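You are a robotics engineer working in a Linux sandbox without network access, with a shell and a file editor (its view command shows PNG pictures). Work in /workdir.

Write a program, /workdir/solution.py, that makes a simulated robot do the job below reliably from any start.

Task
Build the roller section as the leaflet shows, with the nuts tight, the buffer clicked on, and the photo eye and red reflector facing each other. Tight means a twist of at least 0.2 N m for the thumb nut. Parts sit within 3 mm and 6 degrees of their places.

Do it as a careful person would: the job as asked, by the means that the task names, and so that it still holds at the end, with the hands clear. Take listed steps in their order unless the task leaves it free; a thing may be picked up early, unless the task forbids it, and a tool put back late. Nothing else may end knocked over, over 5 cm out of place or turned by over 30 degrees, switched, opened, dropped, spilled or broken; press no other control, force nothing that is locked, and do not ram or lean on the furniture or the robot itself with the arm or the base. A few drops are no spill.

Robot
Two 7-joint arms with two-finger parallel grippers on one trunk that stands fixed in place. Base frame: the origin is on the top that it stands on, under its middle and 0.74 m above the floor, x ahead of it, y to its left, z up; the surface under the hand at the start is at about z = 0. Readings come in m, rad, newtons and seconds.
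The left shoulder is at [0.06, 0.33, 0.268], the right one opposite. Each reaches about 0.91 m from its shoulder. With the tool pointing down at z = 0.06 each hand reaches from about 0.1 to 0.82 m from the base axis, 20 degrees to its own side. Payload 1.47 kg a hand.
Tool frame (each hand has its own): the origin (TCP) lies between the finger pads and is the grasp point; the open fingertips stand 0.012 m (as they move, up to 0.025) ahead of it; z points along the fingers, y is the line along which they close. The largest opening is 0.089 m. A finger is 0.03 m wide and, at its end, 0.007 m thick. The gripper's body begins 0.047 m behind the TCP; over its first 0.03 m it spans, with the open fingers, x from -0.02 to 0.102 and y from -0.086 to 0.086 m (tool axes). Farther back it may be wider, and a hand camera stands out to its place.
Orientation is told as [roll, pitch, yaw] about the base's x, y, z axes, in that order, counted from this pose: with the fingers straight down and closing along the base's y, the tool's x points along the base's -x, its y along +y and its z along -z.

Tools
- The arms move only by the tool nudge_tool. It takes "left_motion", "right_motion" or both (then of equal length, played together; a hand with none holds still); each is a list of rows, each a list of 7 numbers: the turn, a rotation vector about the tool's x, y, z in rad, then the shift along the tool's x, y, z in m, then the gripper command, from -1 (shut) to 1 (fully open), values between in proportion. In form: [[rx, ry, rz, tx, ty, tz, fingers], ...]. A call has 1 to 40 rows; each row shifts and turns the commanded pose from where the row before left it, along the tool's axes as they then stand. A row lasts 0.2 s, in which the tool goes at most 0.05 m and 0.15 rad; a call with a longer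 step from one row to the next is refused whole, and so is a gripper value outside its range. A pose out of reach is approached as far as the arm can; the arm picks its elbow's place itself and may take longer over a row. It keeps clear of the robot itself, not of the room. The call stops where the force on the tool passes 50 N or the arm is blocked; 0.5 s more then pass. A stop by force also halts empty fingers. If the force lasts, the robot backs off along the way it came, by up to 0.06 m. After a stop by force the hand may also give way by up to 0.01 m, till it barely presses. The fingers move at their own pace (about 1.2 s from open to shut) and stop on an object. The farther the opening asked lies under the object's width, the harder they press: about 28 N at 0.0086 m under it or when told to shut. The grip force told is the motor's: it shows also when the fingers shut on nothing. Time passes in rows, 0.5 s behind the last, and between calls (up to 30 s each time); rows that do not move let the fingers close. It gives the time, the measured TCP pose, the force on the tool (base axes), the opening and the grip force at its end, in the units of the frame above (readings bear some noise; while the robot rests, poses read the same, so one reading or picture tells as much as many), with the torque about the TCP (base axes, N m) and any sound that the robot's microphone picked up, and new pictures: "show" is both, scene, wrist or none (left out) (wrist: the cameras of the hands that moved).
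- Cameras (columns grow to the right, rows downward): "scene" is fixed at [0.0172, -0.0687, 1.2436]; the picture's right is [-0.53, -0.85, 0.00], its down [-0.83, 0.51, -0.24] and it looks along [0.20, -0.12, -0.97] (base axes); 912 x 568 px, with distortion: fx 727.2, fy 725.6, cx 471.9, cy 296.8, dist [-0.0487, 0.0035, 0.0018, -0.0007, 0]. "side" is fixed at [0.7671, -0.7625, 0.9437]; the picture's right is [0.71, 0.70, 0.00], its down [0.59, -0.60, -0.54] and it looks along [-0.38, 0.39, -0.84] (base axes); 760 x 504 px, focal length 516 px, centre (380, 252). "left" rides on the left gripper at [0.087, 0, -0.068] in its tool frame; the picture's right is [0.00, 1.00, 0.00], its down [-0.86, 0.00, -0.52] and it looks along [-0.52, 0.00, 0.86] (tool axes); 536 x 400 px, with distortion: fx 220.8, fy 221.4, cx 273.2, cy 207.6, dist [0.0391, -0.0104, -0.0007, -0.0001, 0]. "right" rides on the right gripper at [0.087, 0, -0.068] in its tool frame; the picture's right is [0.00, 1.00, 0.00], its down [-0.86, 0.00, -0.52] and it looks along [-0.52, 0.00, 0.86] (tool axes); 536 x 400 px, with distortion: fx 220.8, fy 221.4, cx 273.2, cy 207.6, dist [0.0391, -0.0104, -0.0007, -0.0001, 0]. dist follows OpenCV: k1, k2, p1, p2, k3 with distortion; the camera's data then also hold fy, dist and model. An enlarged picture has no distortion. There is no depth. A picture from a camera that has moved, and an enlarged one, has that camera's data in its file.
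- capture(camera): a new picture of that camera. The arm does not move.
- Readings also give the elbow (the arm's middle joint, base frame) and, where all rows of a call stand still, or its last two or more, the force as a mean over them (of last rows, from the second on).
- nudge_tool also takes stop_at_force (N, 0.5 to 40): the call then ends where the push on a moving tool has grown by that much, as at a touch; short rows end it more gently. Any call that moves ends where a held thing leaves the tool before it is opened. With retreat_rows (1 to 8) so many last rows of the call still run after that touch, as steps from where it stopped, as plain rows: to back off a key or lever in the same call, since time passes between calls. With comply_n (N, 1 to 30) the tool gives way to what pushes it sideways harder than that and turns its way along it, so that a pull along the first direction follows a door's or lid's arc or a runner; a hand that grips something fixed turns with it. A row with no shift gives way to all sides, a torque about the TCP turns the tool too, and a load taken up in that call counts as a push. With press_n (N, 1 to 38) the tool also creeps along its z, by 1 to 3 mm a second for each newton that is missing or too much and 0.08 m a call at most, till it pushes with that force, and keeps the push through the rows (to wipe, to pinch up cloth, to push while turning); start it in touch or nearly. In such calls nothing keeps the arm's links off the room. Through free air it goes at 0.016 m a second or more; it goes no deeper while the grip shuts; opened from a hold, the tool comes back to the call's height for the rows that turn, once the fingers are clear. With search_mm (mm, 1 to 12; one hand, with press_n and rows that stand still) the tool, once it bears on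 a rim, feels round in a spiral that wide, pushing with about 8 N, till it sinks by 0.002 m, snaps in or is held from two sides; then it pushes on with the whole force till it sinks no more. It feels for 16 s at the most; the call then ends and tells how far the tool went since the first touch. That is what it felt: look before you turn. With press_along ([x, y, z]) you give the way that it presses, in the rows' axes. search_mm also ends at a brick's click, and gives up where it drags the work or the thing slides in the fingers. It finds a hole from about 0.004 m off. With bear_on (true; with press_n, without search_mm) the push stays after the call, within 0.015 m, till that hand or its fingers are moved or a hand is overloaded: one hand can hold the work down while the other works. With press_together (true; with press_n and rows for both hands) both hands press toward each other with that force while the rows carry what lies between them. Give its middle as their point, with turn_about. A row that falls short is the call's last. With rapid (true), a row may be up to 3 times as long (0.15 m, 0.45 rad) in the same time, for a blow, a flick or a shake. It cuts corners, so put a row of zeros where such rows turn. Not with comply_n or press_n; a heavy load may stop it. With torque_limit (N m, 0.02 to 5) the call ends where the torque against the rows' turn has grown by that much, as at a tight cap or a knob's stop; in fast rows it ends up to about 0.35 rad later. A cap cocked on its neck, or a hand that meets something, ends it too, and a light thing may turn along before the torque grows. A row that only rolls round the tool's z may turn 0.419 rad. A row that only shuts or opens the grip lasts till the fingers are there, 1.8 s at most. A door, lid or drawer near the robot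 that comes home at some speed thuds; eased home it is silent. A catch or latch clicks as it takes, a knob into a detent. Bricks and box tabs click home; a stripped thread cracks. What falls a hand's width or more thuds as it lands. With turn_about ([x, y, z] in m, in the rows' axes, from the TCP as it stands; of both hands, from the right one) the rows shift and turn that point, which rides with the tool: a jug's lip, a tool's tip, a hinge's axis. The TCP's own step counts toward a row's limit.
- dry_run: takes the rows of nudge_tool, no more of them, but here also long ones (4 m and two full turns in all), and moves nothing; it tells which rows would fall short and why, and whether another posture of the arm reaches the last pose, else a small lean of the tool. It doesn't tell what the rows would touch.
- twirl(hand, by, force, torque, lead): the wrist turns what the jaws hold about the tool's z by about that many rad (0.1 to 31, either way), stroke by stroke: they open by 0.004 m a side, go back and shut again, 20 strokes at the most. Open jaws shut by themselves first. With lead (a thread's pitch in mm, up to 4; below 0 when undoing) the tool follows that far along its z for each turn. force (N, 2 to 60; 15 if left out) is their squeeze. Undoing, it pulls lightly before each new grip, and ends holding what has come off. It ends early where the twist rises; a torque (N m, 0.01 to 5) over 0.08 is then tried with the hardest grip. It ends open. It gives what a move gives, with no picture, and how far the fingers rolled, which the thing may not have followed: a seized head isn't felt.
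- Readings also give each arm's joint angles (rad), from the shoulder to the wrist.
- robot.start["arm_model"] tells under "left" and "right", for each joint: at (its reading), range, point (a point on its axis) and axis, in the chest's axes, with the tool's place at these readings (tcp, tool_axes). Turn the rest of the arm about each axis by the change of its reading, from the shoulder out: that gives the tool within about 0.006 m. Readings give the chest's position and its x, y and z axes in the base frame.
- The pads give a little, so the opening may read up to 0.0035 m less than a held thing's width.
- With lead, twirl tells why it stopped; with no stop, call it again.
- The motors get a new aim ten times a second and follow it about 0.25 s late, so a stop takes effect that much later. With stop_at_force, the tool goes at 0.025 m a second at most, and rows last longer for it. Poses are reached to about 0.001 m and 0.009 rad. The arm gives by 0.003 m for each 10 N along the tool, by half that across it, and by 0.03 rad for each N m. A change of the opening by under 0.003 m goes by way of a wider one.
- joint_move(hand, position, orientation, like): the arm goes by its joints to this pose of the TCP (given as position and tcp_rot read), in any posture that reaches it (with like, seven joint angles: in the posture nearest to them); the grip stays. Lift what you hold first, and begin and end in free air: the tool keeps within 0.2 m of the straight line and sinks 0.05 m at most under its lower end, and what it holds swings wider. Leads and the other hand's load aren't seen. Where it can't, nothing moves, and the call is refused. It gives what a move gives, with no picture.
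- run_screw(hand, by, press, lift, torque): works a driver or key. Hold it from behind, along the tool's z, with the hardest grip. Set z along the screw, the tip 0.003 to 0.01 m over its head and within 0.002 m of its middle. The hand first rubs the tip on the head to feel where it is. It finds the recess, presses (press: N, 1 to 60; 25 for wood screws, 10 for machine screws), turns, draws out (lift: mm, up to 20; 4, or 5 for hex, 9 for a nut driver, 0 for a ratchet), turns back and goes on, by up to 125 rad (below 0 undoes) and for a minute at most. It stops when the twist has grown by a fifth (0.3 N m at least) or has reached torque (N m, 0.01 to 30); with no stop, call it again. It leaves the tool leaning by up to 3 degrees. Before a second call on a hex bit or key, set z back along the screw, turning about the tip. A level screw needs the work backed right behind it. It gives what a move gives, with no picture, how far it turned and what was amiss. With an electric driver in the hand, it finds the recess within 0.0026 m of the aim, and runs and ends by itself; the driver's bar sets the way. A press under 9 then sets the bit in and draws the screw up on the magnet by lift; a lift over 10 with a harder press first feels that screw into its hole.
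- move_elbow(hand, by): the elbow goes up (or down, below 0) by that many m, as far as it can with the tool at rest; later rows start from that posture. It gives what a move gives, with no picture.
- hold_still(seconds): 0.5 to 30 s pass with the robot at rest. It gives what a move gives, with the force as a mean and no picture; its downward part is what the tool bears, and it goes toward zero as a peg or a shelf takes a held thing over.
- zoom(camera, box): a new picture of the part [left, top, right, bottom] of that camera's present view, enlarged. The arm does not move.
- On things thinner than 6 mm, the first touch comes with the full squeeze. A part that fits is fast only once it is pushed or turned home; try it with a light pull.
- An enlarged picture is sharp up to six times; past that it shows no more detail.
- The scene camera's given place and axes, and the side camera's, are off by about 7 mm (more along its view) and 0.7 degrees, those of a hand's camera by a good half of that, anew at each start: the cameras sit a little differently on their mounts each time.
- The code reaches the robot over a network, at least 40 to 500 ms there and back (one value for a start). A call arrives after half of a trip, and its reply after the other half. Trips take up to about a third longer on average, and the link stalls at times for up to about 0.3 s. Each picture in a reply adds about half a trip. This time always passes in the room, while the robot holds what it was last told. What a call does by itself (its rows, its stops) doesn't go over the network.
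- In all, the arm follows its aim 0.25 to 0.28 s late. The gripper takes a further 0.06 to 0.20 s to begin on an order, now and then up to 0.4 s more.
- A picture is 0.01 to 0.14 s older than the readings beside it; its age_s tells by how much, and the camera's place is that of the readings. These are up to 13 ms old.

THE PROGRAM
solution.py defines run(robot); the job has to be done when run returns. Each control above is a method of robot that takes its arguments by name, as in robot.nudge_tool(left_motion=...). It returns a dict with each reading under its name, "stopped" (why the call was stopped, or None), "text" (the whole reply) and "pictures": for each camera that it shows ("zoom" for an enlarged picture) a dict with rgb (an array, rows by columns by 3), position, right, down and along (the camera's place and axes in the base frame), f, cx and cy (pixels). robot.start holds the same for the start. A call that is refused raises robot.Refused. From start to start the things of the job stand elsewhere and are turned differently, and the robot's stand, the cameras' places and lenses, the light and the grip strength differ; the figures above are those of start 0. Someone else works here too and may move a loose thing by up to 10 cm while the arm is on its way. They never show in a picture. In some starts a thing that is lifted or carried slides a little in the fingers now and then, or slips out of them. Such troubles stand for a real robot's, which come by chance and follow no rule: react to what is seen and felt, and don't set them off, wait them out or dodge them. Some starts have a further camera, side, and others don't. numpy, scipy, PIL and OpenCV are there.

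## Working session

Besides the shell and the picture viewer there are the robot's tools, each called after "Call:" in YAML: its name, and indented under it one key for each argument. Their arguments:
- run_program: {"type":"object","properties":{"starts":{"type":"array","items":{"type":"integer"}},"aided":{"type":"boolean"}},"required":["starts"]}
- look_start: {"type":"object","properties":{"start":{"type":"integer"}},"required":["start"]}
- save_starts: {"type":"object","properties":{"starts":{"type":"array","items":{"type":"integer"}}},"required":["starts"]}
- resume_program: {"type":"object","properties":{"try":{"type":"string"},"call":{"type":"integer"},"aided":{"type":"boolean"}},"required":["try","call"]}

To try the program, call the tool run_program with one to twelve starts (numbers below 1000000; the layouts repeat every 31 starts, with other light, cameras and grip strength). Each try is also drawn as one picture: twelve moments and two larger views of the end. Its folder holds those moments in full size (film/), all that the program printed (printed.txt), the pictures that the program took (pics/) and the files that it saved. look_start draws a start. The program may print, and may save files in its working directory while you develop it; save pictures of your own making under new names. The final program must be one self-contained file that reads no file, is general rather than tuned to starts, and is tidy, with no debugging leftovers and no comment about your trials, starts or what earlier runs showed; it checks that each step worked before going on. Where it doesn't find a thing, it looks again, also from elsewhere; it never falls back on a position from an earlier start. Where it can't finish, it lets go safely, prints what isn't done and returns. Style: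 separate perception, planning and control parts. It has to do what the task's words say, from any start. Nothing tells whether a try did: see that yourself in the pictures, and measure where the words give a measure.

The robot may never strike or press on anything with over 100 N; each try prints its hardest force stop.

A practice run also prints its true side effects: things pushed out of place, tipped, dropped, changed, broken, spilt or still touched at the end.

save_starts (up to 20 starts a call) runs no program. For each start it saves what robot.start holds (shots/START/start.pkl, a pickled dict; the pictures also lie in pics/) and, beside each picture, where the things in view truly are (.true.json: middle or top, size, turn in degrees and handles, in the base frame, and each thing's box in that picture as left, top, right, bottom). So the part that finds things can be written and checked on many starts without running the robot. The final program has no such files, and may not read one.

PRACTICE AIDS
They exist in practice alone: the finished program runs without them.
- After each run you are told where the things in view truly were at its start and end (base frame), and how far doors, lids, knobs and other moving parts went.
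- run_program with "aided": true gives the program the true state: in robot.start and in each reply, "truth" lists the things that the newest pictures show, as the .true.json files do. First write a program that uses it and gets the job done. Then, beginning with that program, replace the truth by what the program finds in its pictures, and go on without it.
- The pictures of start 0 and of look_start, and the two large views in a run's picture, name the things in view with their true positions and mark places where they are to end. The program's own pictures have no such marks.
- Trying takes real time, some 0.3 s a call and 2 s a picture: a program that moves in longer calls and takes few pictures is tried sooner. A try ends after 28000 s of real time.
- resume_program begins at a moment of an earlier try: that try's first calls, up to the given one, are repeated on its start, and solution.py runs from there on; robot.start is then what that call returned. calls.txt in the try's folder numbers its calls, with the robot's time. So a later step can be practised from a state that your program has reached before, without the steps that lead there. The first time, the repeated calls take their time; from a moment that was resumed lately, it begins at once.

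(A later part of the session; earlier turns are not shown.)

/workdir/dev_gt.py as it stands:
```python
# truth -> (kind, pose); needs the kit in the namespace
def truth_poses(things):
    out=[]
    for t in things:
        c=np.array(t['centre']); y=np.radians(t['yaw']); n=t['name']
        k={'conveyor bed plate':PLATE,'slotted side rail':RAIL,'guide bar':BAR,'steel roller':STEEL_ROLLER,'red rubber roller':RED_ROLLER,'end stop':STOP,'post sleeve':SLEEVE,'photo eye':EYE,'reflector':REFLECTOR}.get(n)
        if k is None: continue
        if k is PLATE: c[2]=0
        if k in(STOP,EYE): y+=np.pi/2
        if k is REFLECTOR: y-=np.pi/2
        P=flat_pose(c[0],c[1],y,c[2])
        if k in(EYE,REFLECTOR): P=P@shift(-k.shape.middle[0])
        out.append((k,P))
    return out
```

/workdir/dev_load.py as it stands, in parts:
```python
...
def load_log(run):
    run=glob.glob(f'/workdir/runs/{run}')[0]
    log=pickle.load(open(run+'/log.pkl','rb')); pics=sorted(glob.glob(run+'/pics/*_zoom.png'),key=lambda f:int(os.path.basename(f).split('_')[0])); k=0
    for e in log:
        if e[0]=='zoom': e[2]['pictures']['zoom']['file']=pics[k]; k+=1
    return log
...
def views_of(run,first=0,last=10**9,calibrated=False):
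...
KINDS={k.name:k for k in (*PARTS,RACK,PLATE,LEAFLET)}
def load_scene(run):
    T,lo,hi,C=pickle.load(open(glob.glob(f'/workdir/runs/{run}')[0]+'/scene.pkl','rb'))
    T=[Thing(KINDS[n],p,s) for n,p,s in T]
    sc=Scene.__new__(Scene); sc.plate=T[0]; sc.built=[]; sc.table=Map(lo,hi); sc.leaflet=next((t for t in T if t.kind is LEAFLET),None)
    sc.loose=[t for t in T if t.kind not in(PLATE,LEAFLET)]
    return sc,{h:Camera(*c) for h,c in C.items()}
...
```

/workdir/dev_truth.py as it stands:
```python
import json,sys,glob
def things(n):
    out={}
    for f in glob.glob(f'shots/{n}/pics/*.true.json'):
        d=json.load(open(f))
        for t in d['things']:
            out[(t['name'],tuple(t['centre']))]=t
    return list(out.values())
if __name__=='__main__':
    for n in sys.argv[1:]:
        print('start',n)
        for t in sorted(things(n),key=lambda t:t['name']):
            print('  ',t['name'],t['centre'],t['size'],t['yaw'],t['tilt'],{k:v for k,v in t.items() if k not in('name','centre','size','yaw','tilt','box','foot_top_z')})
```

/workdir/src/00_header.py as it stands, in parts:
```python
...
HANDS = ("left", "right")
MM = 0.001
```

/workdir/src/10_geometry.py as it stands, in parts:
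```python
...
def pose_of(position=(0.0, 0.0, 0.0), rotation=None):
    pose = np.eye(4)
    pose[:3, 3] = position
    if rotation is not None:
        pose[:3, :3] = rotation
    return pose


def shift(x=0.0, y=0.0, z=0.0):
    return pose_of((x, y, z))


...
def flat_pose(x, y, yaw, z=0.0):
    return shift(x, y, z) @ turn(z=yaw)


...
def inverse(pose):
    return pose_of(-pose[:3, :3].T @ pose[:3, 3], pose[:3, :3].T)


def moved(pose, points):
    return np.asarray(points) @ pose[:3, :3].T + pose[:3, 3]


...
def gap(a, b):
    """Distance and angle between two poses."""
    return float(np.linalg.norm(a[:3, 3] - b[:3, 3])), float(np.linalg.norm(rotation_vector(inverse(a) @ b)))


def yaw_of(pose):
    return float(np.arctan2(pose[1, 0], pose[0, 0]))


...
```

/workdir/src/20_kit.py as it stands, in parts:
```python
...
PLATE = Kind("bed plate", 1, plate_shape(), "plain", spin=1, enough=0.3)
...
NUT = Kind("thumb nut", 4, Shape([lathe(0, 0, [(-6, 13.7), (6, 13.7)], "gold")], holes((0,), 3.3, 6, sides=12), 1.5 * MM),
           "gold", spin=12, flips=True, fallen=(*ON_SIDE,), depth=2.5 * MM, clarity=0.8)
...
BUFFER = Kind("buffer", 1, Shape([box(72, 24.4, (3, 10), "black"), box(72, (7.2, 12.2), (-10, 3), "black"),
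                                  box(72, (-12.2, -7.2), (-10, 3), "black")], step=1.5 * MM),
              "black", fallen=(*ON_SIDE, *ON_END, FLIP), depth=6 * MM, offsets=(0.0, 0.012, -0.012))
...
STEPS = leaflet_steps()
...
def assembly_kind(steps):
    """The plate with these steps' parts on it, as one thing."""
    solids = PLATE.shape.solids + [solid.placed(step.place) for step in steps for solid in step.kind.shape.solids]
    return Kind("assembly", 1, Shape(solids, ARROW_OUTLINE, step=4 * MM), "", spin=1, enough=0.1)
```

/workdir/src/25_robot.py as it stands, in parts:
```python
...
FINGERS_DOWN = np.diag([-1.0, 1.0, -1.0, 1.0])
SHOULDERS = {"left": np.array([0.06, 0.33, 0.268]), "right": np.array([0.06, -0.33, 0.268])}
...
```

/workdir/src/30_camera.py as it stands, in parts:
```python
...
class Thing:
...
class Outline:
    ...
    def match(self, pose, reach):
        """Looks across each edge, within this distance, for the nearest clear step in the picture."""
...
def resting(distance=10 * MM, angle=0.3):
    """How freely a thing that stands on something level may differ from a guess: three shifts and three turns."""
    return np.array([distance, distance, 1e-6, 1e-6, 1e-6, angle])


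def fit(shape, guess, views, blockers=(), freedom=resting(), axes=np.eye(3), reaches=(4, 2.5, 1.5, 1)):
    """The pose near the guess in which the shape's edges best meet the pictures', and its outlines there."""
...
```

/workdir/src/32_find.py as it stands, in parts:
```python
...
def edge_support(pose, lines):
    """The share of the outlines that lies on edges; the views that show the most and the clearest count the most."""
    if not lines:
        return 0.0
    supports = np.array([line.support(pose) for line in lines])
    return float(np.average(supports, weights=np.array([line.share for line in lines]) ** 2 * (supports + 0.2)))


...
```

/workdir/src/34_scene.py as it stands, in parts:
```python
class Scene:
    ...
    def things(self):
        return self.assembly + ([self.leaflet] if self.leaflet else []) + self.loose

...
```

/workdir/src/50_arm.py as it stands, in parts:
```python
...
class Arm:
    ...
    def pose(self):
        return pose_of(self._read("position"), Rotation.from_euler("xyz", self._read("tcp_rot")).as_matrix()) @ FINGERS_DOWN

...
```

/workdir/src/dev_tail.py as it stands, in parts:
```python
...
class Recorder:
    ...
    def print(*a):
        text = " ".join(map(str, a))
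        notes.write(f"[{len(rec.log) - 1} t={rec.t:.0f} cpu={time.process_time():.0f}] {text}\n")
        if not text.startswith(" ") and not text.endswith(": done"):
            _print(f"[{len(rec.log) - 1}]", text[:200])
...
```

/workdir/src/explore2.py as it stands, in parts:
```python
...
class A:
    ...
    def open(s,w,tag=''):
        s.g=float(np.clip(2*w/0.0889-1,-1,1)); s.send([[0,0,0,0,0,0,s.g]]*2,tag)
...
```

```bash
cd /workdir; cat > /tmp/a.py <<'EOF'
exec(open('/workdir/dev_load.py').read())
log=load_log('016_start7')
for i in (276,289,293,294,296): print(i,log[i][2]['text'][:1500],'\n')
for h in HANDS:
  for j in log[0][2]['arm_model'][h].items() if isinstance(log[0][2]['arm_model'][h],dict) else log[0][2]['arm_model'][h]: print(h,j)
EOF
./py /tmp/a.py | cut -c1-900; ls runs/016_start7/film
```

```text
276 right hand would fall short: row 10, 11, 12, 13 (row 10: the arm would meet the other arm; short by 0.096 m and 0.14 rad; another posture of the arm reaches the last pose) 

289 right hand would fall short: row 12, 13, 14 (row 12: the arm would meet the other arm; short by 0.016 m and 0.035 rad; another posture of the arm reaches the last pose) 

293 t: 742.0
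left_position: [0.1051, 0.8233, 0.362]
left_tcp_rot: [0.002, 0.0, -1.661]
left_ft_force: [-0.1, -0.6, -0.5]
left_torque: [0.03, -0.04, 0.01]
left_opening: 0.0245
left_grasp_force: 0.1
left_joint angles: [-0.768, 0.093, -0.757, 1.576, 0.065, 1.499, -0.047]
left_elbow: [0.0815, 0.4025, 0.5572]
right_position: [0.1547, 0.2111, 0.1077]
right_tcp_rot: [-0.002, 0.785, -0.784]
right_ft_force: [-0.6, 0.4, -0.2]
right_torque: [-0.02, 0.0, -0.01]
right_opening: 0.0889
right_grasp_force: 0.1
right_joint angles: [1.227, 0.333, -0.03, 2.126, 1.241, 0.764, -2.142]
right_elbow: [0.1105, -0.1956, 0.5261]
right hand out of reach, approached as far as the arm can: row 3 (row 3: the arm would meet the other arm; short by 0.029 m and 0.0 rad)
right joints allow a turn about the tool's z of: [0.0, -0.873]
chest position: [0.0001, 0.0001, 0.268]
chest axes: [[1.0, 0.0, 0.0], [0.0, 1.0, 0.0], [0.0, 0.0, 1.0]] 

294 t: 742.8
left_position: [0.1052, 0.8233, 0.362]
left_tcp_rot: [0.002, 0.0, -1.661]
left_ft_force: [0.1, -0.4, -0.4]
left_torque: [0.03, -0.02, -0.02]
left_opening: 0.0245
left_grasp_force: 0.1
left_joint angles: [-0.768, 0.093, -0.757, 1.576, 0.065, 1.499, -0.047]
left_elbow: [0.0815, 0.4025, 0.5572]
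right_position: [0.1547, 0.2111, 0.1079]
right_tcp_rot: [0.0, 0.785, -0.784]
right_ft_force: [0.1, 0.2, -0.2]
right_torque: [-0.02, 0.03, -0.01]
right_opening: 0.0889
right_grasp_force: 0.1
right_joint angles: [1.227, 0.332, -0.03, 2.126, 1.243, 0.763, -2.142]
right_elbow: [0.1105, -0.1956, 0.5261]
right hand out of reach, approached as far as the arm can: row 1 (row 1: the arm would meet the other arm; short by 0.028 m and 0.0 rad)
right joints allow a turn about the tool's z of: [0.0, -0.873]
chest position: [0.0001, 0.0001, 0.268]
chest axes: [[1.0, 0.0, 0.0], [0.0, 1.0, 0.0], [0.0, 0.0, 1.0]] 

296 t: 744.8
left_position: [0.1052, 0.8233, 0.362]
left_tcp_rot: [0.002, 0.0, -1.661]
left_ft_force: [-0.3, -0.4, 0.3]
left_torque: [0.0, 0.03, 0.0]
left_opening: 0.0245
left_grasp_force: 0.0
left_joint angles: [-0.768, 0.093, -0.757, 1.576, 0.065, 1.499, -0.047]
left_elbow: [0.0815, 0.4025, 0.5572]
right_position: [0.1548, 0.2111, 0.1079]
right_tcp_rot: [0.0, 0.785, -0.784]
right_ft_force: [0.8, -0.3, -0.5]
right_torque: [-0.04, 0.0, -0.02]
right_opening: 0.0889
right_grasp_force: 0.1
right_joint angles: [1.227, 0.332, -0.03, 2.126, 1.243, 0.763, -2.142]
right_elbow: [0.1105, -0.1956, 0.5261]
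right hand out of reach, approached as far as the arm can: row 2 (row 2: the arm would meet the other arm; short by 0.029 m and 0.0 rad)
right joints allow a turn about the tool's z of: [0.0, -0.873]
chest position: [0.0001, 0.0001, 0.268]
chest axes: [[1.0, 0.0, 0.0], [0.0, 1.0, 0.0], [0.0, 0.0, 1.0]] 

left ('at', [-0.63739, -0.65275, 0.29601, 2.29965, 0.17907, 1.47498, 2.72428])
left ('range', [[-3.05433, 3.05433], [-2.02458, 2.05949], [-3.05433, 3.05433], [-0.05236, 3.15905], [-3.05433, 3.05433], [-1.65806, 3.10669], [-3.05433, 3.05433]])
left ('point', [[0.06, 0.33, 0.0], [0.06, 0.33, 0.0], [-0.083, 0.2241, 0.2328], [-0.0419, 0.2355, 0.2633], [0.2821, 0.364, 0.3065], [0.2821, 0.364, 0.3065], [0.3516, 0.3948, 0.2095]])
left ('axis', [[0.0, 0.0, -1.0], [-0.5952, 0.8036, 0.0], [0.4881, 0.3615, -0.7944], [-0.3831, 0.9066, 0.1772], [-0.9101, -0.4033, 0.0956], [-0.4052, 0.9143, -0.0001], [-0.0001, 0.0001, 1.0]])
left ('slides', [False, False, False, False, False, False, False])
left ('tcp', [0.3516, 0.3948, 0.0597])
left ('tool_axes', [[-1.0, 0.0002, -0.0001], [0.0002, 1.0, -0.0001], [0.0001, -0.0001, -1.0]])
right ('at', [0.79657, 0.12043, 0.08639, 1.51547, -0.01047, 1.50622, -2.25828])
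right ('range', [[-3.05433, 3.05433], [-2.02458, 2.05949], [-3.05433, 3.05433], [-0.05236, 3.15905], [-3.05433, 3.05433], [-1.65806, 3.10669], [-3.05433, 3.05433]])
right ('point', [[0.06, -0.33, 0.0], [0.06, -0.33, 0.0], [0.0846, -0.3048, 0.2909], [0.1177, -0.2646, 0.2846], [0.3384, 0.0029, 0.3399], [0.3384, 0.0029, 0.3399], [0.3867, 0.0616, 0.2429]])
right ('axis', [[0.0, 0.0, 1.0], [-0.7149, 0.6992, 0.0], [0.084, 0.0859, 0.9928], [-0.7722, 0.6353, 0.0104], [0.6335, 0.771, -0.0645], [-0.7726, 0.6348, 0.0], [0.0001, 0.0001, -1.0]])
right ('slides', [False, False, False, False, False, False, False])
right ('tcp', [0.3867, 0.0616, 0.0931])
right ('tool_axes', [[-1.0, 0.0003, -0.0001], [0.0003, 1.0, 0.0001], [0.0001, 0.0001, -1.0]])
00_0s.png
01_28s.png
02_60s.png
03_88s.png
04_139s.png
05_190s.png
06_223s.png
07_285s.png
08_353s.png
09_441s.png
10_646s.png
11_771s.png
```

```bash
cd /workdir; cat > /tmp/a.py <<'EOF'
exec(open('/workdir/dev_load.py').read())
for n in range(31):
    T=dev_truth.things(n); out=[]
    for t in T:
        c=np.array(t['centre'])
        d=min(np.linalg.norm(c[:2]-s[:2]) for s in SHOULDERS.values())
        if d<0.215: out.append(f"{t['name'].split()[-1]} {d*1e3:.0f} ({c[0]*1e3:.0f},{c[1]*1e3:.0f})")
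    p=[t for t in T if 'plate' in t['name']]
    print(n,len(T),p[0]['centre'][:2] if p else None,p[0]['yaw'] if p else None,out)
for f in sorted(glob.glob('runs/01[3-6]*/scene.pkl')):
    try: sc,_=load_scene(f.split('/')[1])
    except Exception as e: continue
    print(f.split('/')[1],[f"{t.kind.name.split()[-1]} {d*1e3:.0f} ({t.pose[0,3]*1e3:.0f},{t.pose[1,3]*1e3:.0f})" for t in sc.loose for d in [min(np.linalg.norm(t.pose[:2,3]-s[:2]) for s in SHOULDERS.values())] if d<0.215 and t.kind in (NUT,BUFFER)])
EOF
./py /tmp/a.py
```

```text
0 16 [0.433, -0.232] -91.0 ['sleeve 178 (221,-255)', 'eye 190 (91,-143)']
1 16 [0.426, -0.009] -93.0 ['roller 195 (254,311)', 'roller 168 (159,466)', 'roller 174 (73,156)']
2 16 [0.424, 0.198] -90.0 ['roller 189 (141,501)', 'sleeve 179 (61,151)', 'sleeve 139 (76,192)', 'eye 120 (165,388)']
3 16 [0.454, 0.081] -90.0 ['roller 210 (201,485)']
4 16 [0.447, 0.024] -89.0 ['roller 187 (245,300)']
5 16 [0.421, -0.048] -84.0 ['roller 153 (202,272)', 'roller 197 (249,273)', 'stop 205 (247,414)', 'reflector 112 (91,222)']
6 16 [0.45, 0.113] -89.0 ['rail 184 (174,-186)', 'roller 188 (238,270)', 'stop 169 (130,484)', 'eye 154 (75,177)']
7 16 [0.425, 0.121] -88.0 ['roller 212 (258,405)', 'sleeve 146 (202,294)', 'reflector 201 (217,204)']
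8 16 [0.437, -0.037] -89.0 ['roller 163 (102,172)', 'stop 208 (234,444)']
9 16 [0.434, -0.022] -92.0 ['sleeve 122 (178,-299)', 'reflector 130 (183,288)']
10 16 [0.44, -0.094] -90.0 ['roller 203 (229,217)', 'stop 212 (272,326)', 'sleeve 193 (217,-217)', 'eye 109 (169,-332)', 'reflector 143 (99,-192)']
11 16 [0.447, -0.024] -89.0 ['roller 185 (245,325)', 'stop 162 (176,443)', 'reflector 151 (111,-188)']
12 16 [0.426, -0.229] 91.0 ['bar 190 (102,-515)', 'roller 145 (98,190)', 'sleeve 154 (118,-187)', 'reflector 168 (224,-367)']
13 16 [0.441, 0.0] -87.0 ['stop 186 (213,435)']
14 16 [0.445, 0.077] -90.0 ['rail 214 (122,-125)', 'roller 196 (108,520)']
15 16 [0.429, -0.23] -93.0 ['sleeve 154 (209,-290)', 'eye 194 (207,-203)']
16 16 [0.442, -0.031] -91.0 ['roller 191 (65,139)', 'sleeve 170 (182,-212)']
17 16 [0.44, -0.092] -95.0 ['sleeve 168 (202,-240)', 'reflector 145 (94,189)']
18 16 [0.398, -0.027] -89.0 ['roller 215 (268,384)', 'sleeve 213 (227,-198)', 'sleeve 132 (118,-211)']
19 16 [0.434, 0.005] -88.0 ['roller 192 (250,306)', 'roller 106 (165,343)', 'sleeve 136 (143,-222)', 'sleeve 188 (161,-171)']
20 16 [0.43, -0.102] -90.0 ['stop 128 (145,234)', 'sleeve 164 (224,-332)', 'sleeve 114 (152,-262)']
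21 16 [0.445, -0.095] -88.0 ['stop 152 (212,323)']
22 16 [0.443, -0.216] -89.0 ['stop 150 (134,200)', 'sleeve 152 (209,-362)', 'eye 212 (268,-289)', 'reflector 125 (177,-287)']
23 16 [0.437, -0.193] -93.0 ['roller 165 (224,349)', 'stop 141 (147,219)', 'sleeve 113 (144,-405)']
24 16 [0.44, 0.012] 90.0 ['roller 161 (221,325)', 'roller 207 (267,324)', 'sleeve 212 (160,-143)']
25 16 [0.452, 0.016] -89.0 ['roller 200 (257,293)', 'eye 122 (147,244)']
26 16 [0.441, -0.061] -92.0 ['roller 199 (233,428)', 'stop 151 (211,333)']
27 16 [0.382, 0.219] -95.0 ['roller 151 (22,476)', 'sleeve 169 (227,359)', 'eye 166 (214,269)', 'reflector 122 (120,436)']
28 16 [0.445, -0.057] -87.0 ['roller 186 (224,243)', 'reflector 138 (67,-192)']
29 16 [0.443, -0.208] -91.0 ['stop 181 (164,182)', 'eye 126 (172,-272)']
30 16 [0.411, -0.134] 89.0 ['stop 185 (244,311)', 'sleeve 207 (261,-279)', 'sleeve 132 (111,-208)', 'eye 116 (153,-260)']
014_start5 ['nut 199 (196,-185)']
014_start9 []
015_start1 ['nut 168 (176,-209)']
015_start2 ['nut 118 (177,317)', 'nut 143 (184,259)', 'nut 202 (259,300)', 'nut 212 (264,388)']
015_start5 ['nut 197 (197,-188)']
015_start9 []
016_start10 ['nut 203 (132,-140)']
016_start11 ['nut 171 (71,160)']
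016_start2 ['nut 118 (177,317)', 'nut 212 (264,389)', 'nut 143 (184,259)', 'nut 202 (260,300)']
016_start5 ['nut 198 (196,-186)']
016_start7 ['buffer 127 (138,229)', 'nut 157 (158,453)']
016_start9 []
```

```bash
cd /workdir; cat src/explore2.py | head -70; cat src/explore_base.py | head -40; ls; ls runs/00[3-9]*/ runs/01[0-2]*/ | head -80
```

```text
import pickle
R0=np.diag([-1.,1,-1,1])
def down(x,y,z,yaw,pitch=0.,roll=0.): return flat_pose(x,y,yaw,z)@turn(y=pitch)@turn(x=roll)@R0
MOUNT=pose_of([0.087,0,-0.0677],Rotation.from_matrix(np.column_stack([[0,1,0],[-0.856,0,-0.517],[-0.517,0,0.856]])).as_matrix())
LOG=[]
class A:
    def __init__(s,robot,h,shared):
        s.r=robot; s.h=h; s.sh=shared; s.aim=s.pose; s.g=2*s.rd('opening')/0.0889-1 if s.rd('grasp_force')<5 else -1; s.g=min(s.g,1)
    def rd(s,k): return s.sh['last'][s.h+'_'+k]
    @property
    def pose(s): return pose_of(s.rd('position'),Rotation.from_euler('xyz',s.rd('tcp_rot')).as_matrix())@R0
    def rows(s,a,b,step=0.045,ang=0.14):
        rv=rotation_vector(inverse(a)@b); n=int(max(1,np.ceil(gap(a,b)[0]/step),np.ceil(np.linalg.norm(rv)/ang)))
        out=[];R=a[:3,:3]
        for i in range(n):
            out.append([float(v) for v in [*(rv/n),*(R.T@(b[:3,3]-a[:3,3])/n),s.g]]); R=R@Rotation.from_rotvec(rv/n).as_matrix()
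        return out
    def send(s,rows,tag='',**kw):
        while len(rows)>40: s.sh['last']=s.r.nudge_tool(**{s.h+'_motion':rows[:40]},**kw); rows=rows[40:]
        s.sh['last']=s.r.nudge_tool(**{s.h+'_motion':rows},**kw)
        if tag or s.sh['last']['stopped']: s.show(tag)
    def go(s,*poses,still=1,step=0.045,tag='',**kw):
        rows=[]
        for p in poses: rows+=s.rows(s.aim,p,step); s.aim=p
        s.send(rows+[[0,0,0,0,0,0,s.g]]*still,tag,**kw)
        if s.sh['last']['stopped'] or gap(s.aim,s.pose)[0]>0.004 or 'press_n' in kw:
            if not s.sh['last']['stopped'] and 'press_n' not in kw: print('short',gap(s.aim,s.pose))
            s.aim=s.pose
    def exact(s,p,tol=0.0005,tag=''):
        s.go(p,still=2)
        for i in range(4):
            d,a=gap(s.pose,p)
            if np.linalg.norm((s.pose-p)[:2,3])<tol and a<0.008: break
            s.go(s.aim@inverse(s.pose)@p,still=2)
        print(tag,'exact',i,np.round((s.pose-p)[:3,3]*1000,1),np.round(rotation_vector(s.pose@inverse(p))*1000))
    def by(s,z,**kw): s.go(shift(z=z)@s.aim,**kw)
    def open(s,w,tag=''):
        s.g=float(np.clip(2*w/0.0889-1,-1,1)); s.send([[0,0,0,0,0,0,s.g]]*2,tag)
    def show(s,tag=''):
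        l=s.sh['last']; h=s.h
        extra=[x for x in l['text'].split('\n') if not x.startswith(('left','right','chest','t:'))]
        print(tag,h[0],'t',l['t'],l[h+'_position'],l[h+'_tcp_rot'],'F',l[h+'_ft_force'],'T',l[h+'_torque'],'op',l[h+'_opening'],l[h+'_grasp_force'],' | '.join(extra)[:400])
    def zoom(s,P,k,tag=''):
        d=moved(inverse(s.pose@MOUNT),np.array(P,float)); W,H=536,400
        u=273.2+220.8*d[0]/d[2];v=207.6+221.4*d[1]/d[2]; w=W/k/2;hh=H/k/2
        u=np.clip(u,w,W-w);v=np.clip(v,hh,H-hh)
        z=s.r.zoom(camera=s.h,box=[int(u-w),int(v-hh),int(u+w),int(v+hh)])
        LOG.append((s.h,{k:v for k,v in s.sh['last'].items() if k!='pictures'},z['pictures']['zoom'],tag))
        pickle.dump(LOG,open('log.pkl','wb'))
PL=flat_pose(0.4205,-0.0484,np.radians(-84)-0.0075); PY=yaw_of(PL); D=np.radians
def at(u,v,z,yaw,**kw):
    p=moved(PL,np.array([u,v,z])*MM); return down(*p,PY+yaw,**kw)
def pick(a,x,y,z,yaw,w,high=0.17,tag=''):
    a.g=2*w/0.0889-1
    a.go(down(x,y,high,yaw)); a.exact(down(x,y,z+0.05,yaw),0.001); a.by(-0.05,tag='at '+tag); a.open(0,'grip '+tag); a.by(high-z,still=3,tag='up '+tag)
def arms(robot):
    sh={'last':robot.start}; return A(robot,'left',sh),A(robot,'right',sh)
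def brief(a,tag):
    p=inverse(PL)@a.pose; l=a.sh['last']
    extra=[x for x in l['text'].split('\n') if not x.startswith(('left','right','chest','t:','stops so'))]
    print('  ',tag,'t',l['t'],np.round(p[:3,3]*1000,1),'yaw',round(wrapped(yaw_of(p)-np.pi),3),'F',np.round(PL[:3,:3].T@a.rd('ft_force')),'T',np.round(PL[:3,:3].T@a.rd('torque'),2),'op',a.rd('opening'),'|'.join(extra).replace("the force on the tool changed by as much as was asked; the commanded pose now lies on the row's line, as far along as the tool got",'touch')[:400])
def insert(a,u,v,yaw,z0,z1,tag,force=8):
    a.go(at(u,v,max(170,z0+30),yaw)); a.exact(at(u,v,z0,yaw)); a.zoom(a.pose[:3,3]-[0,0,0.02],2,tag)
    for j in range(3):
        a.go(shift(z=z1*MM-0.002-a.aim[2,3])@a.aim,step=0.01,stop_at_force=force); brief(a,tag+' down')
        if a.pose[2,3]<z1*MM+0.003: break
        a.sh['last']=a.r.nudge_tool(**{a.h+'_motion':[[0,0,0,0,0,0,-1]]*2},press_n=8,search_mm=4); a.aim=a.pose; brief(a,'search')
        if a.pose[2,3]<z1*MM+0.003: break
import numpy as np, time
from scipy.spatial.transform import Rotation as Rot
R0=np.diag([-1.,1,-1])
def rot_of(rpy): return Rot.from_euler('xyz',rpy).as_matrix()@R0
def down(yaw,pitch=0.,roll=0.): return Rot.from_euler('z',yaw).as_matrix()@Rot.from_euler('xy',[roll,pitch]).as_matrix()@R0
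class X:
    def __init__(s,robot):
        s.r=robot; s.last=robot.start; s.grip={'left':1,'right':1}
    def pose(s,h): return np.array(s.last[h+'_position']),rot_of(s.last[h+'_tcp_rot'])
    def rows(s,p0,R0_,p1,R1,g,step=0.045,ang=0.14):
        rv=Rot.from_matrix(R0_.T@R1).as_rotvec()
        n=int(max(1,np.ceil(np.linalg.norm(p1-p0)/step),np.ceil(np.linalg.norm(rv)/ang)))
        out=[];R=R0_
        for i in range(n):
            out.append([*(rv/n),*(R.T@(p1-p0)/n),g]); R=R@Rot.from_rotvec(rv/n).as_matrix()
        return [[float(v) for v in r] for r in out]
    def go(s,h,p,R=None,g=None,step=0.045,still=0,**kw):
        p0,R0_=s.pose(h)
        if g is not None: s.grip[h]=g
        rows=s.rows(p0,R0_,np.array(p,float),R0_ if R is None else R,s.grip[h],step)+[[0,0,0,0,0,0,s.grip[h]]]*still
        return s.send(h,rows,**kw)
    def send(s,h,rows,**kw):
        s.last=s.r.nudge_tool(**{h+'_motion':rows},**kw)
        s.show(h); return s.last
    def show(s,h,tag=''):
        l=s.last
        print(tag,h,'t',l['t'],l[h+'_position'],l[h+'_tcp_rot'],'F',l[h+'_ft_force'],'T',l[h+'_torque'],'op',l[h+'_opening'],l[h+'_grasp_force'],l['stopped'] or '',{k:v for k,v in l.items() if 'sound' in k or 'heard' in k} or '')
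    def zoom_at(s,h,P,k):
        p,R=s.pose(h)
        d=R.T@(np.array(P)-p)-[0.087,0,-0.068]
        x=d[1];y=d@[-0.856,0,-0.517];z=d@[-0.517,0,0.856]
        c=s.r.start['pictures'][h]; H,W=c['rgb'].shape[:2]
        u=c['cx']+c['f']*x/z;v=c['cy']+c['f']*y/z
        w=W/k/2;hh=H/k/2
        u=np.clip(u,w,W-w);v=np.clip(v,hh,H-hh)
        return s.r.zoom(camera=h,box=[int(u-w),int(v-hh),int(u+w),int(v+hh)])
dev_edit.py
dev_fit0.py
dev_gt.py
dev_load.py
dev_plan.py
dev_trace.py
dev_truth.py
dev_util.py
mk
pics
py
runs
shots
solution.py
src
start0
tr
runs/003_start5/:
calls.txt
film
film.png
pics
printed.txt
solution.py

runs/004_start5/:
calls.txt
film
film.png
pics
printed.txt
solution.py

runs/005_start5/:
calls.txt
film
film.png
pics
printed.txt
solution.py

runs/006_start5/:
calls.txt
film
film.png
log.pkl
pics
printed.txt
solution.py

runs/007_start5/:
calls.txt
film
film.png
log.pkl
pics
printed.txt
solution.py

runs/008_start5/:
calls.txt
film
film.png
log.pkl
pics
printed.txt
solution.py

runs/009_start5/:
calls.txt
film
film.png
log.pkl
pics
printed.txt
solution.py

runs/010_start5/:
calls.txt
film
film.png
pics
printed.txt
solution.py

runs/011_start5/:
calls.txt
film
film.png
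log.pkl
pics
printed.txt
solution.py

runs/012_start5/:
calls.txt
film
```

```bash
cd /workdir; ./tr 016_start9 141 164 | cut -c1-215; ./tr 016_start10 172 184 | cut -c1-215;  ./tr 015_start9 322 336 | cut -c1-215
```

```text
141 nudge l 4r d[-2.0 -0.5 83.4] g51  -> t375 [253.9 27.9 89.2] [0.005 0.000 1.864] F[-0.2 -0.6 -0.2] T[-0.02 0.05 0.00] o51.5
142 zoom l 
    # near thumb nut 1.03 [np.float64(1.0)] [-0.5  0.9]
143 nudge l 4r d[-0.4 -1.0 28.9] g51 stop_at_force=6 -> t377 [255.1 28.5 60.3] [0.005 0.000 1.871] F[0.7 0.2 1.1] T[-0.03 -0.03 -0.04] o51.5
144 nudge l 5r d[-0.2 0.3 32.0] g51 stop_at_force=6 -> t380 [254.1 28.6 28.5] [-0.004 0.002 1.871] F[-0.4 0.1 -0.3] T[0.00 -0.01 -0.04] o51.5
145 nudge l 2r d[0.0 0.0 0.0] g0  -> t382 [254.1 28.5 28.6] [-0.004 0.002 1.871] F[0.2 0.7 -0.7] T[0.03 -0.02 0.03] o26.1
146 nudge l 7r d[1.9 -1.3 -141.4] g0  -> t384 [255.8 26.0 169.4] [-0.004 0.002 1.871] F[0.4 0.0 -1.3] T[0.01 -0.02 -0.02] o26.1
147 nudge l 10r d[58.7 -275.3 -0.0] g0  -> t387 [508.3 139.7 170.4] [0.001 0.000 2.592] F[0.4 -0.5 -0.2] T[-0.01 0.01 -0.03] o26.1
148 zoom l 
    # in hand thumb nut 1.07 [-2.5  0.   0.2] -0.7
149 zoom l 
    # plate 0.64 [1.4 0.4]
150 nudge l 4r d[0.7 0.5 58.8] g0  -> t391 [507.6 138.4 111.1] [0.001 0.000 2.590] F[0.0 -1.5 -1.1] T[0.01 0.01 0.00] o26.1
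151 nudge l 3r d[0.7 -0.9 -0.5] g0  -> t392 [508.6 138.2 112.1] [0.001 0.000 2.590] F[0.1 0.0 0.5] T[0.01 -0.02 0.02] o26.1
152 nudge l 4r d[-0.0 -0.0 21.5] g0 stop_at_force=8 -> t394 [510.3 138.2 101.8] [0.002 0.007 2.590] F[0.9 -0.5 0.4] T[-0.01 0.00 0.02] o24.7 STOP stopped in row 3 (left hand): the force on the tool changed by as muc
153 nudge l 2r d[0.0 0.0 0.0] g0 press_n=8 search_mm=3 -> t404 [507.5 138.0 98.5] [0.017 0.017 2.586] F[-0.5 -0.6 1.9] T[-0.05 -0.04 -0.02] o24.7 STOP stopped in row 2 (left hand): it sank and bears again, or is hel
154 nudge l 2r d[0.0 0.0 0.0] g37  -> t406 [507.5 138.0 98.5] [0.017 0.017 2.586] F[-0.5 -0.1 1.1] T[0.00 0.01 0.00] o37.4
155 nudge l 6r d[1.2 1.0 -71.5] g37  -> t408 [508.0 138.2 169.4] [0.017 0.017 2.586] F[-0.5 -0.3 0.6] T[-0.01 -0.01 0.02] o37.4
156 zoom l 
    # verify 1.08 [ 0.4 -2.8  4.2] -0.3
157 nudge l 4r d[-0.3 0.2 -0.6] g37  -> t410 [507.1 139.3 170.1] [0.000 0.007 2.587] F[0.0 0.4 0.3] T[0.02 0.02 -0.01] o37.4
158 zoom l 
    # plate 0.62 [-0.7 -0.5]
159 nudge l 4r d[1.4 0.3 55.8] g37  -> t413 [508.2 137.9 113.9] [0.004 -0.002 2.592] F[0.8 -0.5 0.5] T[0.03 0.00 0.01] o37.4
160 nudge l 3r d[-0.1 -0.3 15.6] g37 stop_at_force=6 -> t415 [508.3 138.0 98.5] [0.004 -0.002 2.592] F[-0.5 0.3 -0.5] T[0.01 0.00 -0.04] o37.4
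161 twirl l by=31 force=15 torque=0.35 lead=1.0 -> t479 [507.7 137.4 95.4] [0.002 -0.008 -0.740] F[-0.1 0.9 -0.3] T[0.05 0.03 -0.02] o38.7
    # twirl 19.024 False None -2.9
162 twirl l by=31 force=15 torque=0.35 lead=1.0 -> t541 [507.8 137.5 93.4] [-0.017 -0.009 -0.576] F[-0.1 0.1 -0.6] T[0.02 0.00 -0.02] o38.7
    # twirl 15.533 False None -4.9
163 twirl l by=31 force=15 torque=0.35 lead=1.0 -> t576 [508.3 137.3 91.9] [0.009 0.005 2.808] F[0.5 0.6 0.8] T[0.03 0.00 -0.03] o38.7 STOP the twist at the wrist rose to the torque asked for
    # twirl 3.857 True the twist at the wrist rose to the torque asked for -6.4
164 nudge l 6r d[-0.6 0.0 -78.1] g39  -> t578 [507.4 137.9 169.8] [0.009 0.005 2.808] F[-0.4 -0.5 -0.5] T[0.00 -0.02 0.00] o38.7
    # thumb nut 1: done
172 nudge r 2r d[0.0 0.0 0.0] g0  -> t427 [270.0 32.9 27.9] [-0.001 -0.002 -2.072] F[-0.2 -0.3 -0.8] T[-0.02 -0.01 -0.04] o26.3
173 nudge r 7r d[3.4 -0.7 -142.1] g0  -> t429 [270.4 35.4 171.0] [-0.001 -0.002 -2.072] F[-0.7 -0.5 -0.2] T[-0.04 -0.01 0.01] o26.3
174 nudge r 8r d[186.3 156.0 0.7] g0  -> t432 [510.6 70.3 169.4] [0.003 0.002 -2.604] F[0.4 0.3 -0.2] T[-0.04 0.01 0.03] o26.3
175 zoom r 
    # in hand thumb nut 1.06 [-3.9 -0.   0. ] -0.5
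176 zoom r 
    # plate 0.63 [-1.6 -0.9]
177 nudge r 4r d[-0.9 0.1 58.5] g0  -> t436 [509.7 70.9 111.2] [-0.002 -0.002 -2.613] F[-0.8 0.5 -0.7] T[-0.01 -0.03 0.01] o26.3
178 nudge r 3r d[-0.4 1.2 0.3] g0  -> t437 [509.1 68.6 111.1] [-0.002 -0.002 -2.613] F[-0.1 0.6 -0.7] T[-0.05 0.02 0.03] o26.3
179 nudge r 3r d[1.2 -0.5 0.2] g0  -> t438 [509.3 69.7 110.7] [-0.003 -0.002 -2.613] F[-0.4 -0.7 -0.8] T[0.01 0.01 -0.01] o26.3
180 nudge r 4r d[0.0 0.0 20.8] g0 stop_at_force=8 -> t440 [509.6 69.6 101.3] [-0.001 0.005 -2.613] F[0.1 0.1 -0.5] T[-0.01 0.02 0.03] o25.3 STOP stopped in row 4 (right hand): the force on the tool changed by as muc
181 nudge r 2r d[0.0 0.0 0.0] g0 press_n=8 search_mm=3 -> t446 [504.5 77.9 98.5] [-0.003 0.012 -2.613] F[-1.1 0.5 6.1] T[-0.04 0.00 -0.03] o25.3
182 nudge r 2r d[0.0 0.0 0.0] g37  -> t448 [504.4 77.9 98.5] [-0.003 0.012 -2.613] F[0.2 0.1 0.3] T[0.01 -0.02 0.00] o37.2
183 nudge r 6r d[0.1 9.4 -71.5] g37  -> t450 [510.3 68.2 165.0] [-0.001 0.004 -2.613] F[-0.1 -0.4 -0.4] T[0.03 0.02 -0.02] o37.2
184 zoom r 
    # verify 0.29 [-0.5  1.8  0.2] -1.1
322 zoom l 
323 nudge l 6r d[1.8 0.7 -140.8] g0  -> t809 [255.2 26.6 169.7] [-0.005 -0.002 1.825] F[-0.1 -0.3 -2.0] T[0.04 -0.01 0.00] o24.6
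324 nudge l 8r d[-35.1 -158.1 0.1] g0  -> t812 [368.6 141.8 170.1] [0.000 0.002 2.585] F[0.2 -0.1 -0.4] T[0.02 0.00 -0.03] o24.6
325 zoom l 
326 zoom l 
327 nudge l 4r d[-0.3 0.9 57.9] g0  -> t815 [368.3 140.4 112.6] [0.000 0.003 2.593] F[-0.8 -0.3 -0.1] T[-0.01 -0.02 -0.06] o24.6
328 nudge l 3r d[-0.7 -0.4 0.4] g0  -> t816 [368.2 141.3 112.2] [0.000 0.003 2.593] F[0.0 -0.3 -1.4] T[-0.01 -0.01 0.02] o24.6
329 nudge l 4r d[-0.1 0.0 21.0] g0 stop_at_force=8 -> t818 [368.6 141.2 103.1] [0.000 0.003 2.593] F[-1.0 0.1 0.2] T[0.01 -0.02 0.05] o24.6 STOP stopped in row 3 (left hand): the force on the tool changed by as much
330 nudge l 2r d[0.0 0.0 0.0] g0 press_n=8 search_mm=3 -> t827 [365.6 142.1 98.8] [0.003 0.007 2.595] F[0.5 0.6 -0.2] T[-0.03 0.04 0.04] o24.6 STOP stopped in row 2 (left hand): it sank and bears again, or is held f
331 twirl l by=31 force=15 torque=0.3 lead=1.0 -> t892 [365.8 141.5 95.7] [-0.002 -0.002 -0.026] F[-0.8 -1.0 -0.2] T[-0.01 -0.01 0.01] o38.4
332 nudge l 2r d[0.0 0.0 0.0] g37  -> t893 [365.8 141.5 95.7] [-0.002 -0.002 -0.026] F[0.3 -0.5 -1.6] T[-0.02 0.03 -0.01] o38.4
333 nudge l 23r d[-0.7 -2.1 -74.3] g37  -> t898 [367.9 141.8 170.0] [0.000 0.007 2.581] F[0.5 -0.2 -0.4] T[0.02 -0.02 0.01] o38.4
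334 zoom l 
    # verify 0.54 [-0.5 -0.9  1.1]
    # thumb nut 2: done
335 nudge l 25r d[95.9 -880.3 -189.7] g37  -> t907 [103.4 829.4 358.7] [0.000 -0.004 -1.658] F[0.0 0.7 0.4] T[-0.02 -0.02 -0.02] o38.4
336 dry_r r 18r d[-563.4 -562.3 268.1] g26  every row is in reach
```

```bash
cd /workdir; cat > dev_plate.py <<'EOF'
exec(open('/workdir/dev_load.py').read())
import re
def plate_cases(runs):
    out=[]
    for run in runs:
        sc,_=load_scene(run)
        cams,V=views_of(run,calibrated=True); V={v.n:v for v in V}
        built=[]; kind=None; cnt=0
        for l in open(f'runs/{run}/notes.txt'):
            m=re.match(r'\[(\d+).*?\] (.*): done',l)
            if m: built.append(next(s for s in STEPS if s.name==m[2])); cnt=0
            m=re.match(r'\[(\d+).*\]   in hand ([a-z ]+) ',l)
            if m: kind=KINDS[m[2]]
            m=re.match(r'\[(\d+).*\]   (plate|verify) ([\d.]+) \[(.*)\]',l)
            if m and cnt<3:
                cnt+=1
                v=V[int(m[1])]; G=truth_poses(v.truth or []); g=[p for k,p in G if k is PLATE]
                if not g: continue
                held=[]; b=list(built)
                if m[2]=='plate' and v.fingers is not None:
                    c=[p for k,p in G if k is kind and np.linalg.norm(p[:3,3]-v.tool[:3,3])<0.08]
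                    if c: held=[Thing(kind,pose_of(c[0][:3,3],(v.tool@FINGERS_DOWN)[:3,:3]))]
                    elif kind in (NUT,BUFFER): held=[Thing(kind,v.tool@shift(z=0.025-kind.depth)@FINGERS_DOWN)]
                if m[2]=='verify': b.append(next(s for s in STEPS if s.kind is kind and s not in built))
                P=g[0].copy(); y0=yaw_of(sc.plate.pose)
                out.append((run,v,m[2],tuple(b),held,P,sc.plate.pose))
    return out
EOF
cat > /tmp/a.py <<'EOF'
exec(open('/workdir/dev_plate.py').read())
C=plate_cases(['016_start9','016_start5','016_start2','016_start7','016_start10','016_start11'])
def cur(v,b,held,p0): return fit(assembly_kind(b).shape,p0,[v],held,resting(3*MM,0.015))
def only(v,b,held,p0): return fit(PLATE.shape,p0,[v],held+[Thing(s.kind,p0@s.place) for s in b],resting(3*MM,0.015))
def only2(v,b,held,p0): return fit(PLATE.shape,p0,[v],held+[Thing(s.kind,p0@s.place) for s in b],resting(3*MM,0.015),reaches=(2.5,1.5,1,1))
def cur2(v,b,held,p0): return fit(assembly_kind(b).shape,p0,[v],held,resting(3*MM,0.015),reaches=(2.5,1.5,1,1))
for f in (cur,cur2,only,only2):
    R={'plate':[],'verify':[]}; bad=[]
    for run,v,tag,b,held,P,p00 in C:
        p0=flat_pose(*P[:2,3],yaw_of(p00)) if gap(P,p00)[0]>0.002 else p00
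        p,lines=f(v,b,held,p0)
        e=(p-P)[:2,3]*1e3; R[tag].append([*e,(yaw_of(p)-yaw_of(p00))*1e3,edge_support(p,lines),sum(l.share for l in lines)])
        if np.linalg.norm(e)>2: bad.append((run[4:],v.n,tag,e.round(1).tolist()))
    for k,r in R.items():
        r=np.array(r); print(f.__name__,k,len(r),'rms',np.sqrt((r[:,:3]**2).mean(0)),'support',np.percentile(r[:,3],[0,10,50]),'share',np.percentile(r[:,4],[0,10,50]))
    print(bad)
EOF
./py /tmp/a.py
```

```text
cur plate 47 rms [0.78 0.8  3.25] support [0.51 0.55 0.63] share [0.36 0.44 0.54]
cur verify 49 rms [0.66 0.59 3.34] support [0.47 0.55 0.67] share [0.15 0.18 0.48]
[('start5', 195, 'plate', [-1.3, -1.7]), ('start2', 72, 'plate', [-3.0, 1.7]), ('start10', 176, 'plate', [-1.9, -1.0]), ('start11', 165, 'verify', [-2.1, 1.1])]
cur2 plate 47 rms [0.77 0.77 3.21] support [0.51 0.55 0.63] share [0.36 0.44 0.54]
cur2 verify 49 rms [0.66 0.6  3.38] support [0.47 0.55 0.66] share [0.15 0.18 0.48]
[('start5', 195, 'plate', [-1.3, -1.5]), ('start2', 72, 'plate', [-2.9, 1.6]), ('start10', 176, 'plate', [-1.9, -0.9]), ('start11', 165, 'verify', [-2.2, 1.1])]
only plate 47 rms [0.72 0.81 2.52] support [0.31 0.6  0.71] share [0.15 0.21 0.33]
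only verify 49 rms [0.54 0.68 1.76] support [0.   0.   0.71] share [0.   0.   0.22]
[('start5', 186, 'plate', [0.0, -2.2]), ('start5', 193, 'verify', [-0.4, -2.2]), ('start5', 195, 'plate', [-1.1, -2.4]), ('start2', 72, 'plate', [-2.0, 0.5]), ('start11', 91, 'plate', [-0.8, -1.8])]
only2 plate 47 rms [0.66 0.78 2.38] support [0.3  0.58 0.71] share [0.15 0.21 0.33]
only2 verify 49 rms [0.53 0.69 2.54] support [0.   0.   0.71] share [0.   0.   0.22]
[('start5', 186, 'plate', [0.4, -2.1]), ('start5', 193, 'verify', [-0.4, -2.2]), ('start5', 195, 'plate', [-1.0, -2.4]), ('start11', 91, 'plate', [-0.8, -1.8])]
```

```bash
cd /workdir; cat > /tmp/a.py <<'EOF'
exec(open('/workdir/dev_plate.py').read())
C=plate_cases(['016_start9','016_start5','016_start2','016_start7','016_start10','016_start11'])
import collections
def cur(v,b,held,p0): return fit(assembly_kind(b).shape,p0,[v],held,resting(3*MM,0.015),reaches=(2.5,1.5,1,1))
def only(v,b,held,p0): return fit(PLATE.shape,p0,[v],held+[Thing(s.kind,p0@s.place) for s in b],resting(3*MM,0.015),reaches=(2.5,1.5,1,1))
def tight(v,b,held,p0): return fit(assembly_kind(b).shape,p0,[v],held,resting(0.7*MM,0.003),reaches=(2.5,1.5,1,1))
for f in (cur,only,tight):
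    R=collections.defaultdict(list)
    for run,v,tag,b,held,P,p00 in C:
        if tag!='plate': continue
        p0=flat_pose(*P[:2,3],yaw_of(p00)) if gap(P,p00)[0]>0.002 else p00
        p,lines=f(v,b,held,p0)
        at=v.tool[:3,3]*(1,1,0)
        ref=flat_pose(*P[:2,3],yaw_of(p00))
        e=moved(p@inverse(ref),at)-at
        R[run[4:],v.hand].append(v.tool[:3,:3].T@e*1e3)
    A=np.vstack(list(R.values()))
    print(f.__name__,'all mean',A.mean(0)[:2],'sd',A.std(0)[:2])
    for k,r in R.items(): print('   ',k,len(r),np.mean(r,0)[:2],np.std(r,0)[:2])
EOF
./py /tmp/a.py
```

```text
cur all mean [-0.15  0.01] sd [0.86 0.73]
    ('start9', 'left') 8 [ 0.11 -0.09] [0.66 0.61]
    ('start9', 'right') 5 [ 0.37 -0.32] [0.29 0.41]
    ('start5', 'right') 7 [-0.66  0.25] [0.85 0.74]
    ('start5', 'left') 6 [-0.32  0.  ] [0.72 0.4 ]
    ('start2', 'left') 2 [ 0.9  -1.48] [1.37 1.32]
    ('start7', 'left') 7 [-0.14  0.05] [0.61 0.61]
    ('start10', 'right') 5 [-0.36 -0.05] [1.13 0.18]
    ('start10', 'left') 1 [-0.89  0.4 ] [0. 0.]
    ('start11', 'right') 4 [-0.02  0.58] [0.72 0.7 ]
    ('start11', 'left') 2 [-0.69  0.47] [0.49 0.46]
only all mean [-0.26  0.27] sd [0.74 0.65]
    ('start9', 'left') 8 [0.   0.44] [0.69 0.6 ]
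    ('start9', 'right') 5 [ 0.28 -0.1 ] [0.55 0.03]
    ('start5', 'right') 7 [-0.63  0.61] [0.9  0.81]
    ('start5', 'left') 6 [-0.09  0.1 ] [0.8  0.35]
    ('start2', 'left') 2 [-0.04 -0.96] [0.42 0.81]
    ('start7', 'left') 7 [-0.36  0.29] [0.67 0.38]
    ('start10', 'right') 5 [-0.55  0.16] [0.75 0.29]
    ('start10', 'left') 1 [-0.95  0.33] [0. 0.]
    ('start11', 'right') 4 [-0.39  0.42] [0.35 0.89]
    ('start11', 'left') 2 [-0.41  0.89] [0.06 0.09]
tight all mean [-0.18  0.02] sd [0.75 0.67]
    ('start9', 'left') 8 [ 0.14 -0.05] [0.57 0.58]
    ('start9', 'right') 5 [ 0.33 -0.23] [0.24 0.34]
    ('start5', 'right') 7 [-0.63  0.22] [0.76 0.73]
    ('start5', 'left') 6 [-0.32  0.03] [0.7 0.4]
    ('start2', 'left') 2 [ 0.48 -1.3 ] [0.87 1.12]
    ('start7', 'left') 7 [-0.19  0.04] [0.53 0.59]
    ('start10', 'right') 5 [-0.38 -0.06] [1.07 0.18]
    ('start10', 'left') 1 [-0.88  0.39] [0. 0.]
    ('start11', 'right') 4 [-0.07  0.56] [0.62 0.63]
    ('start11', 'left') 2 [-0.66  0.44] [0.47 0.47]
```

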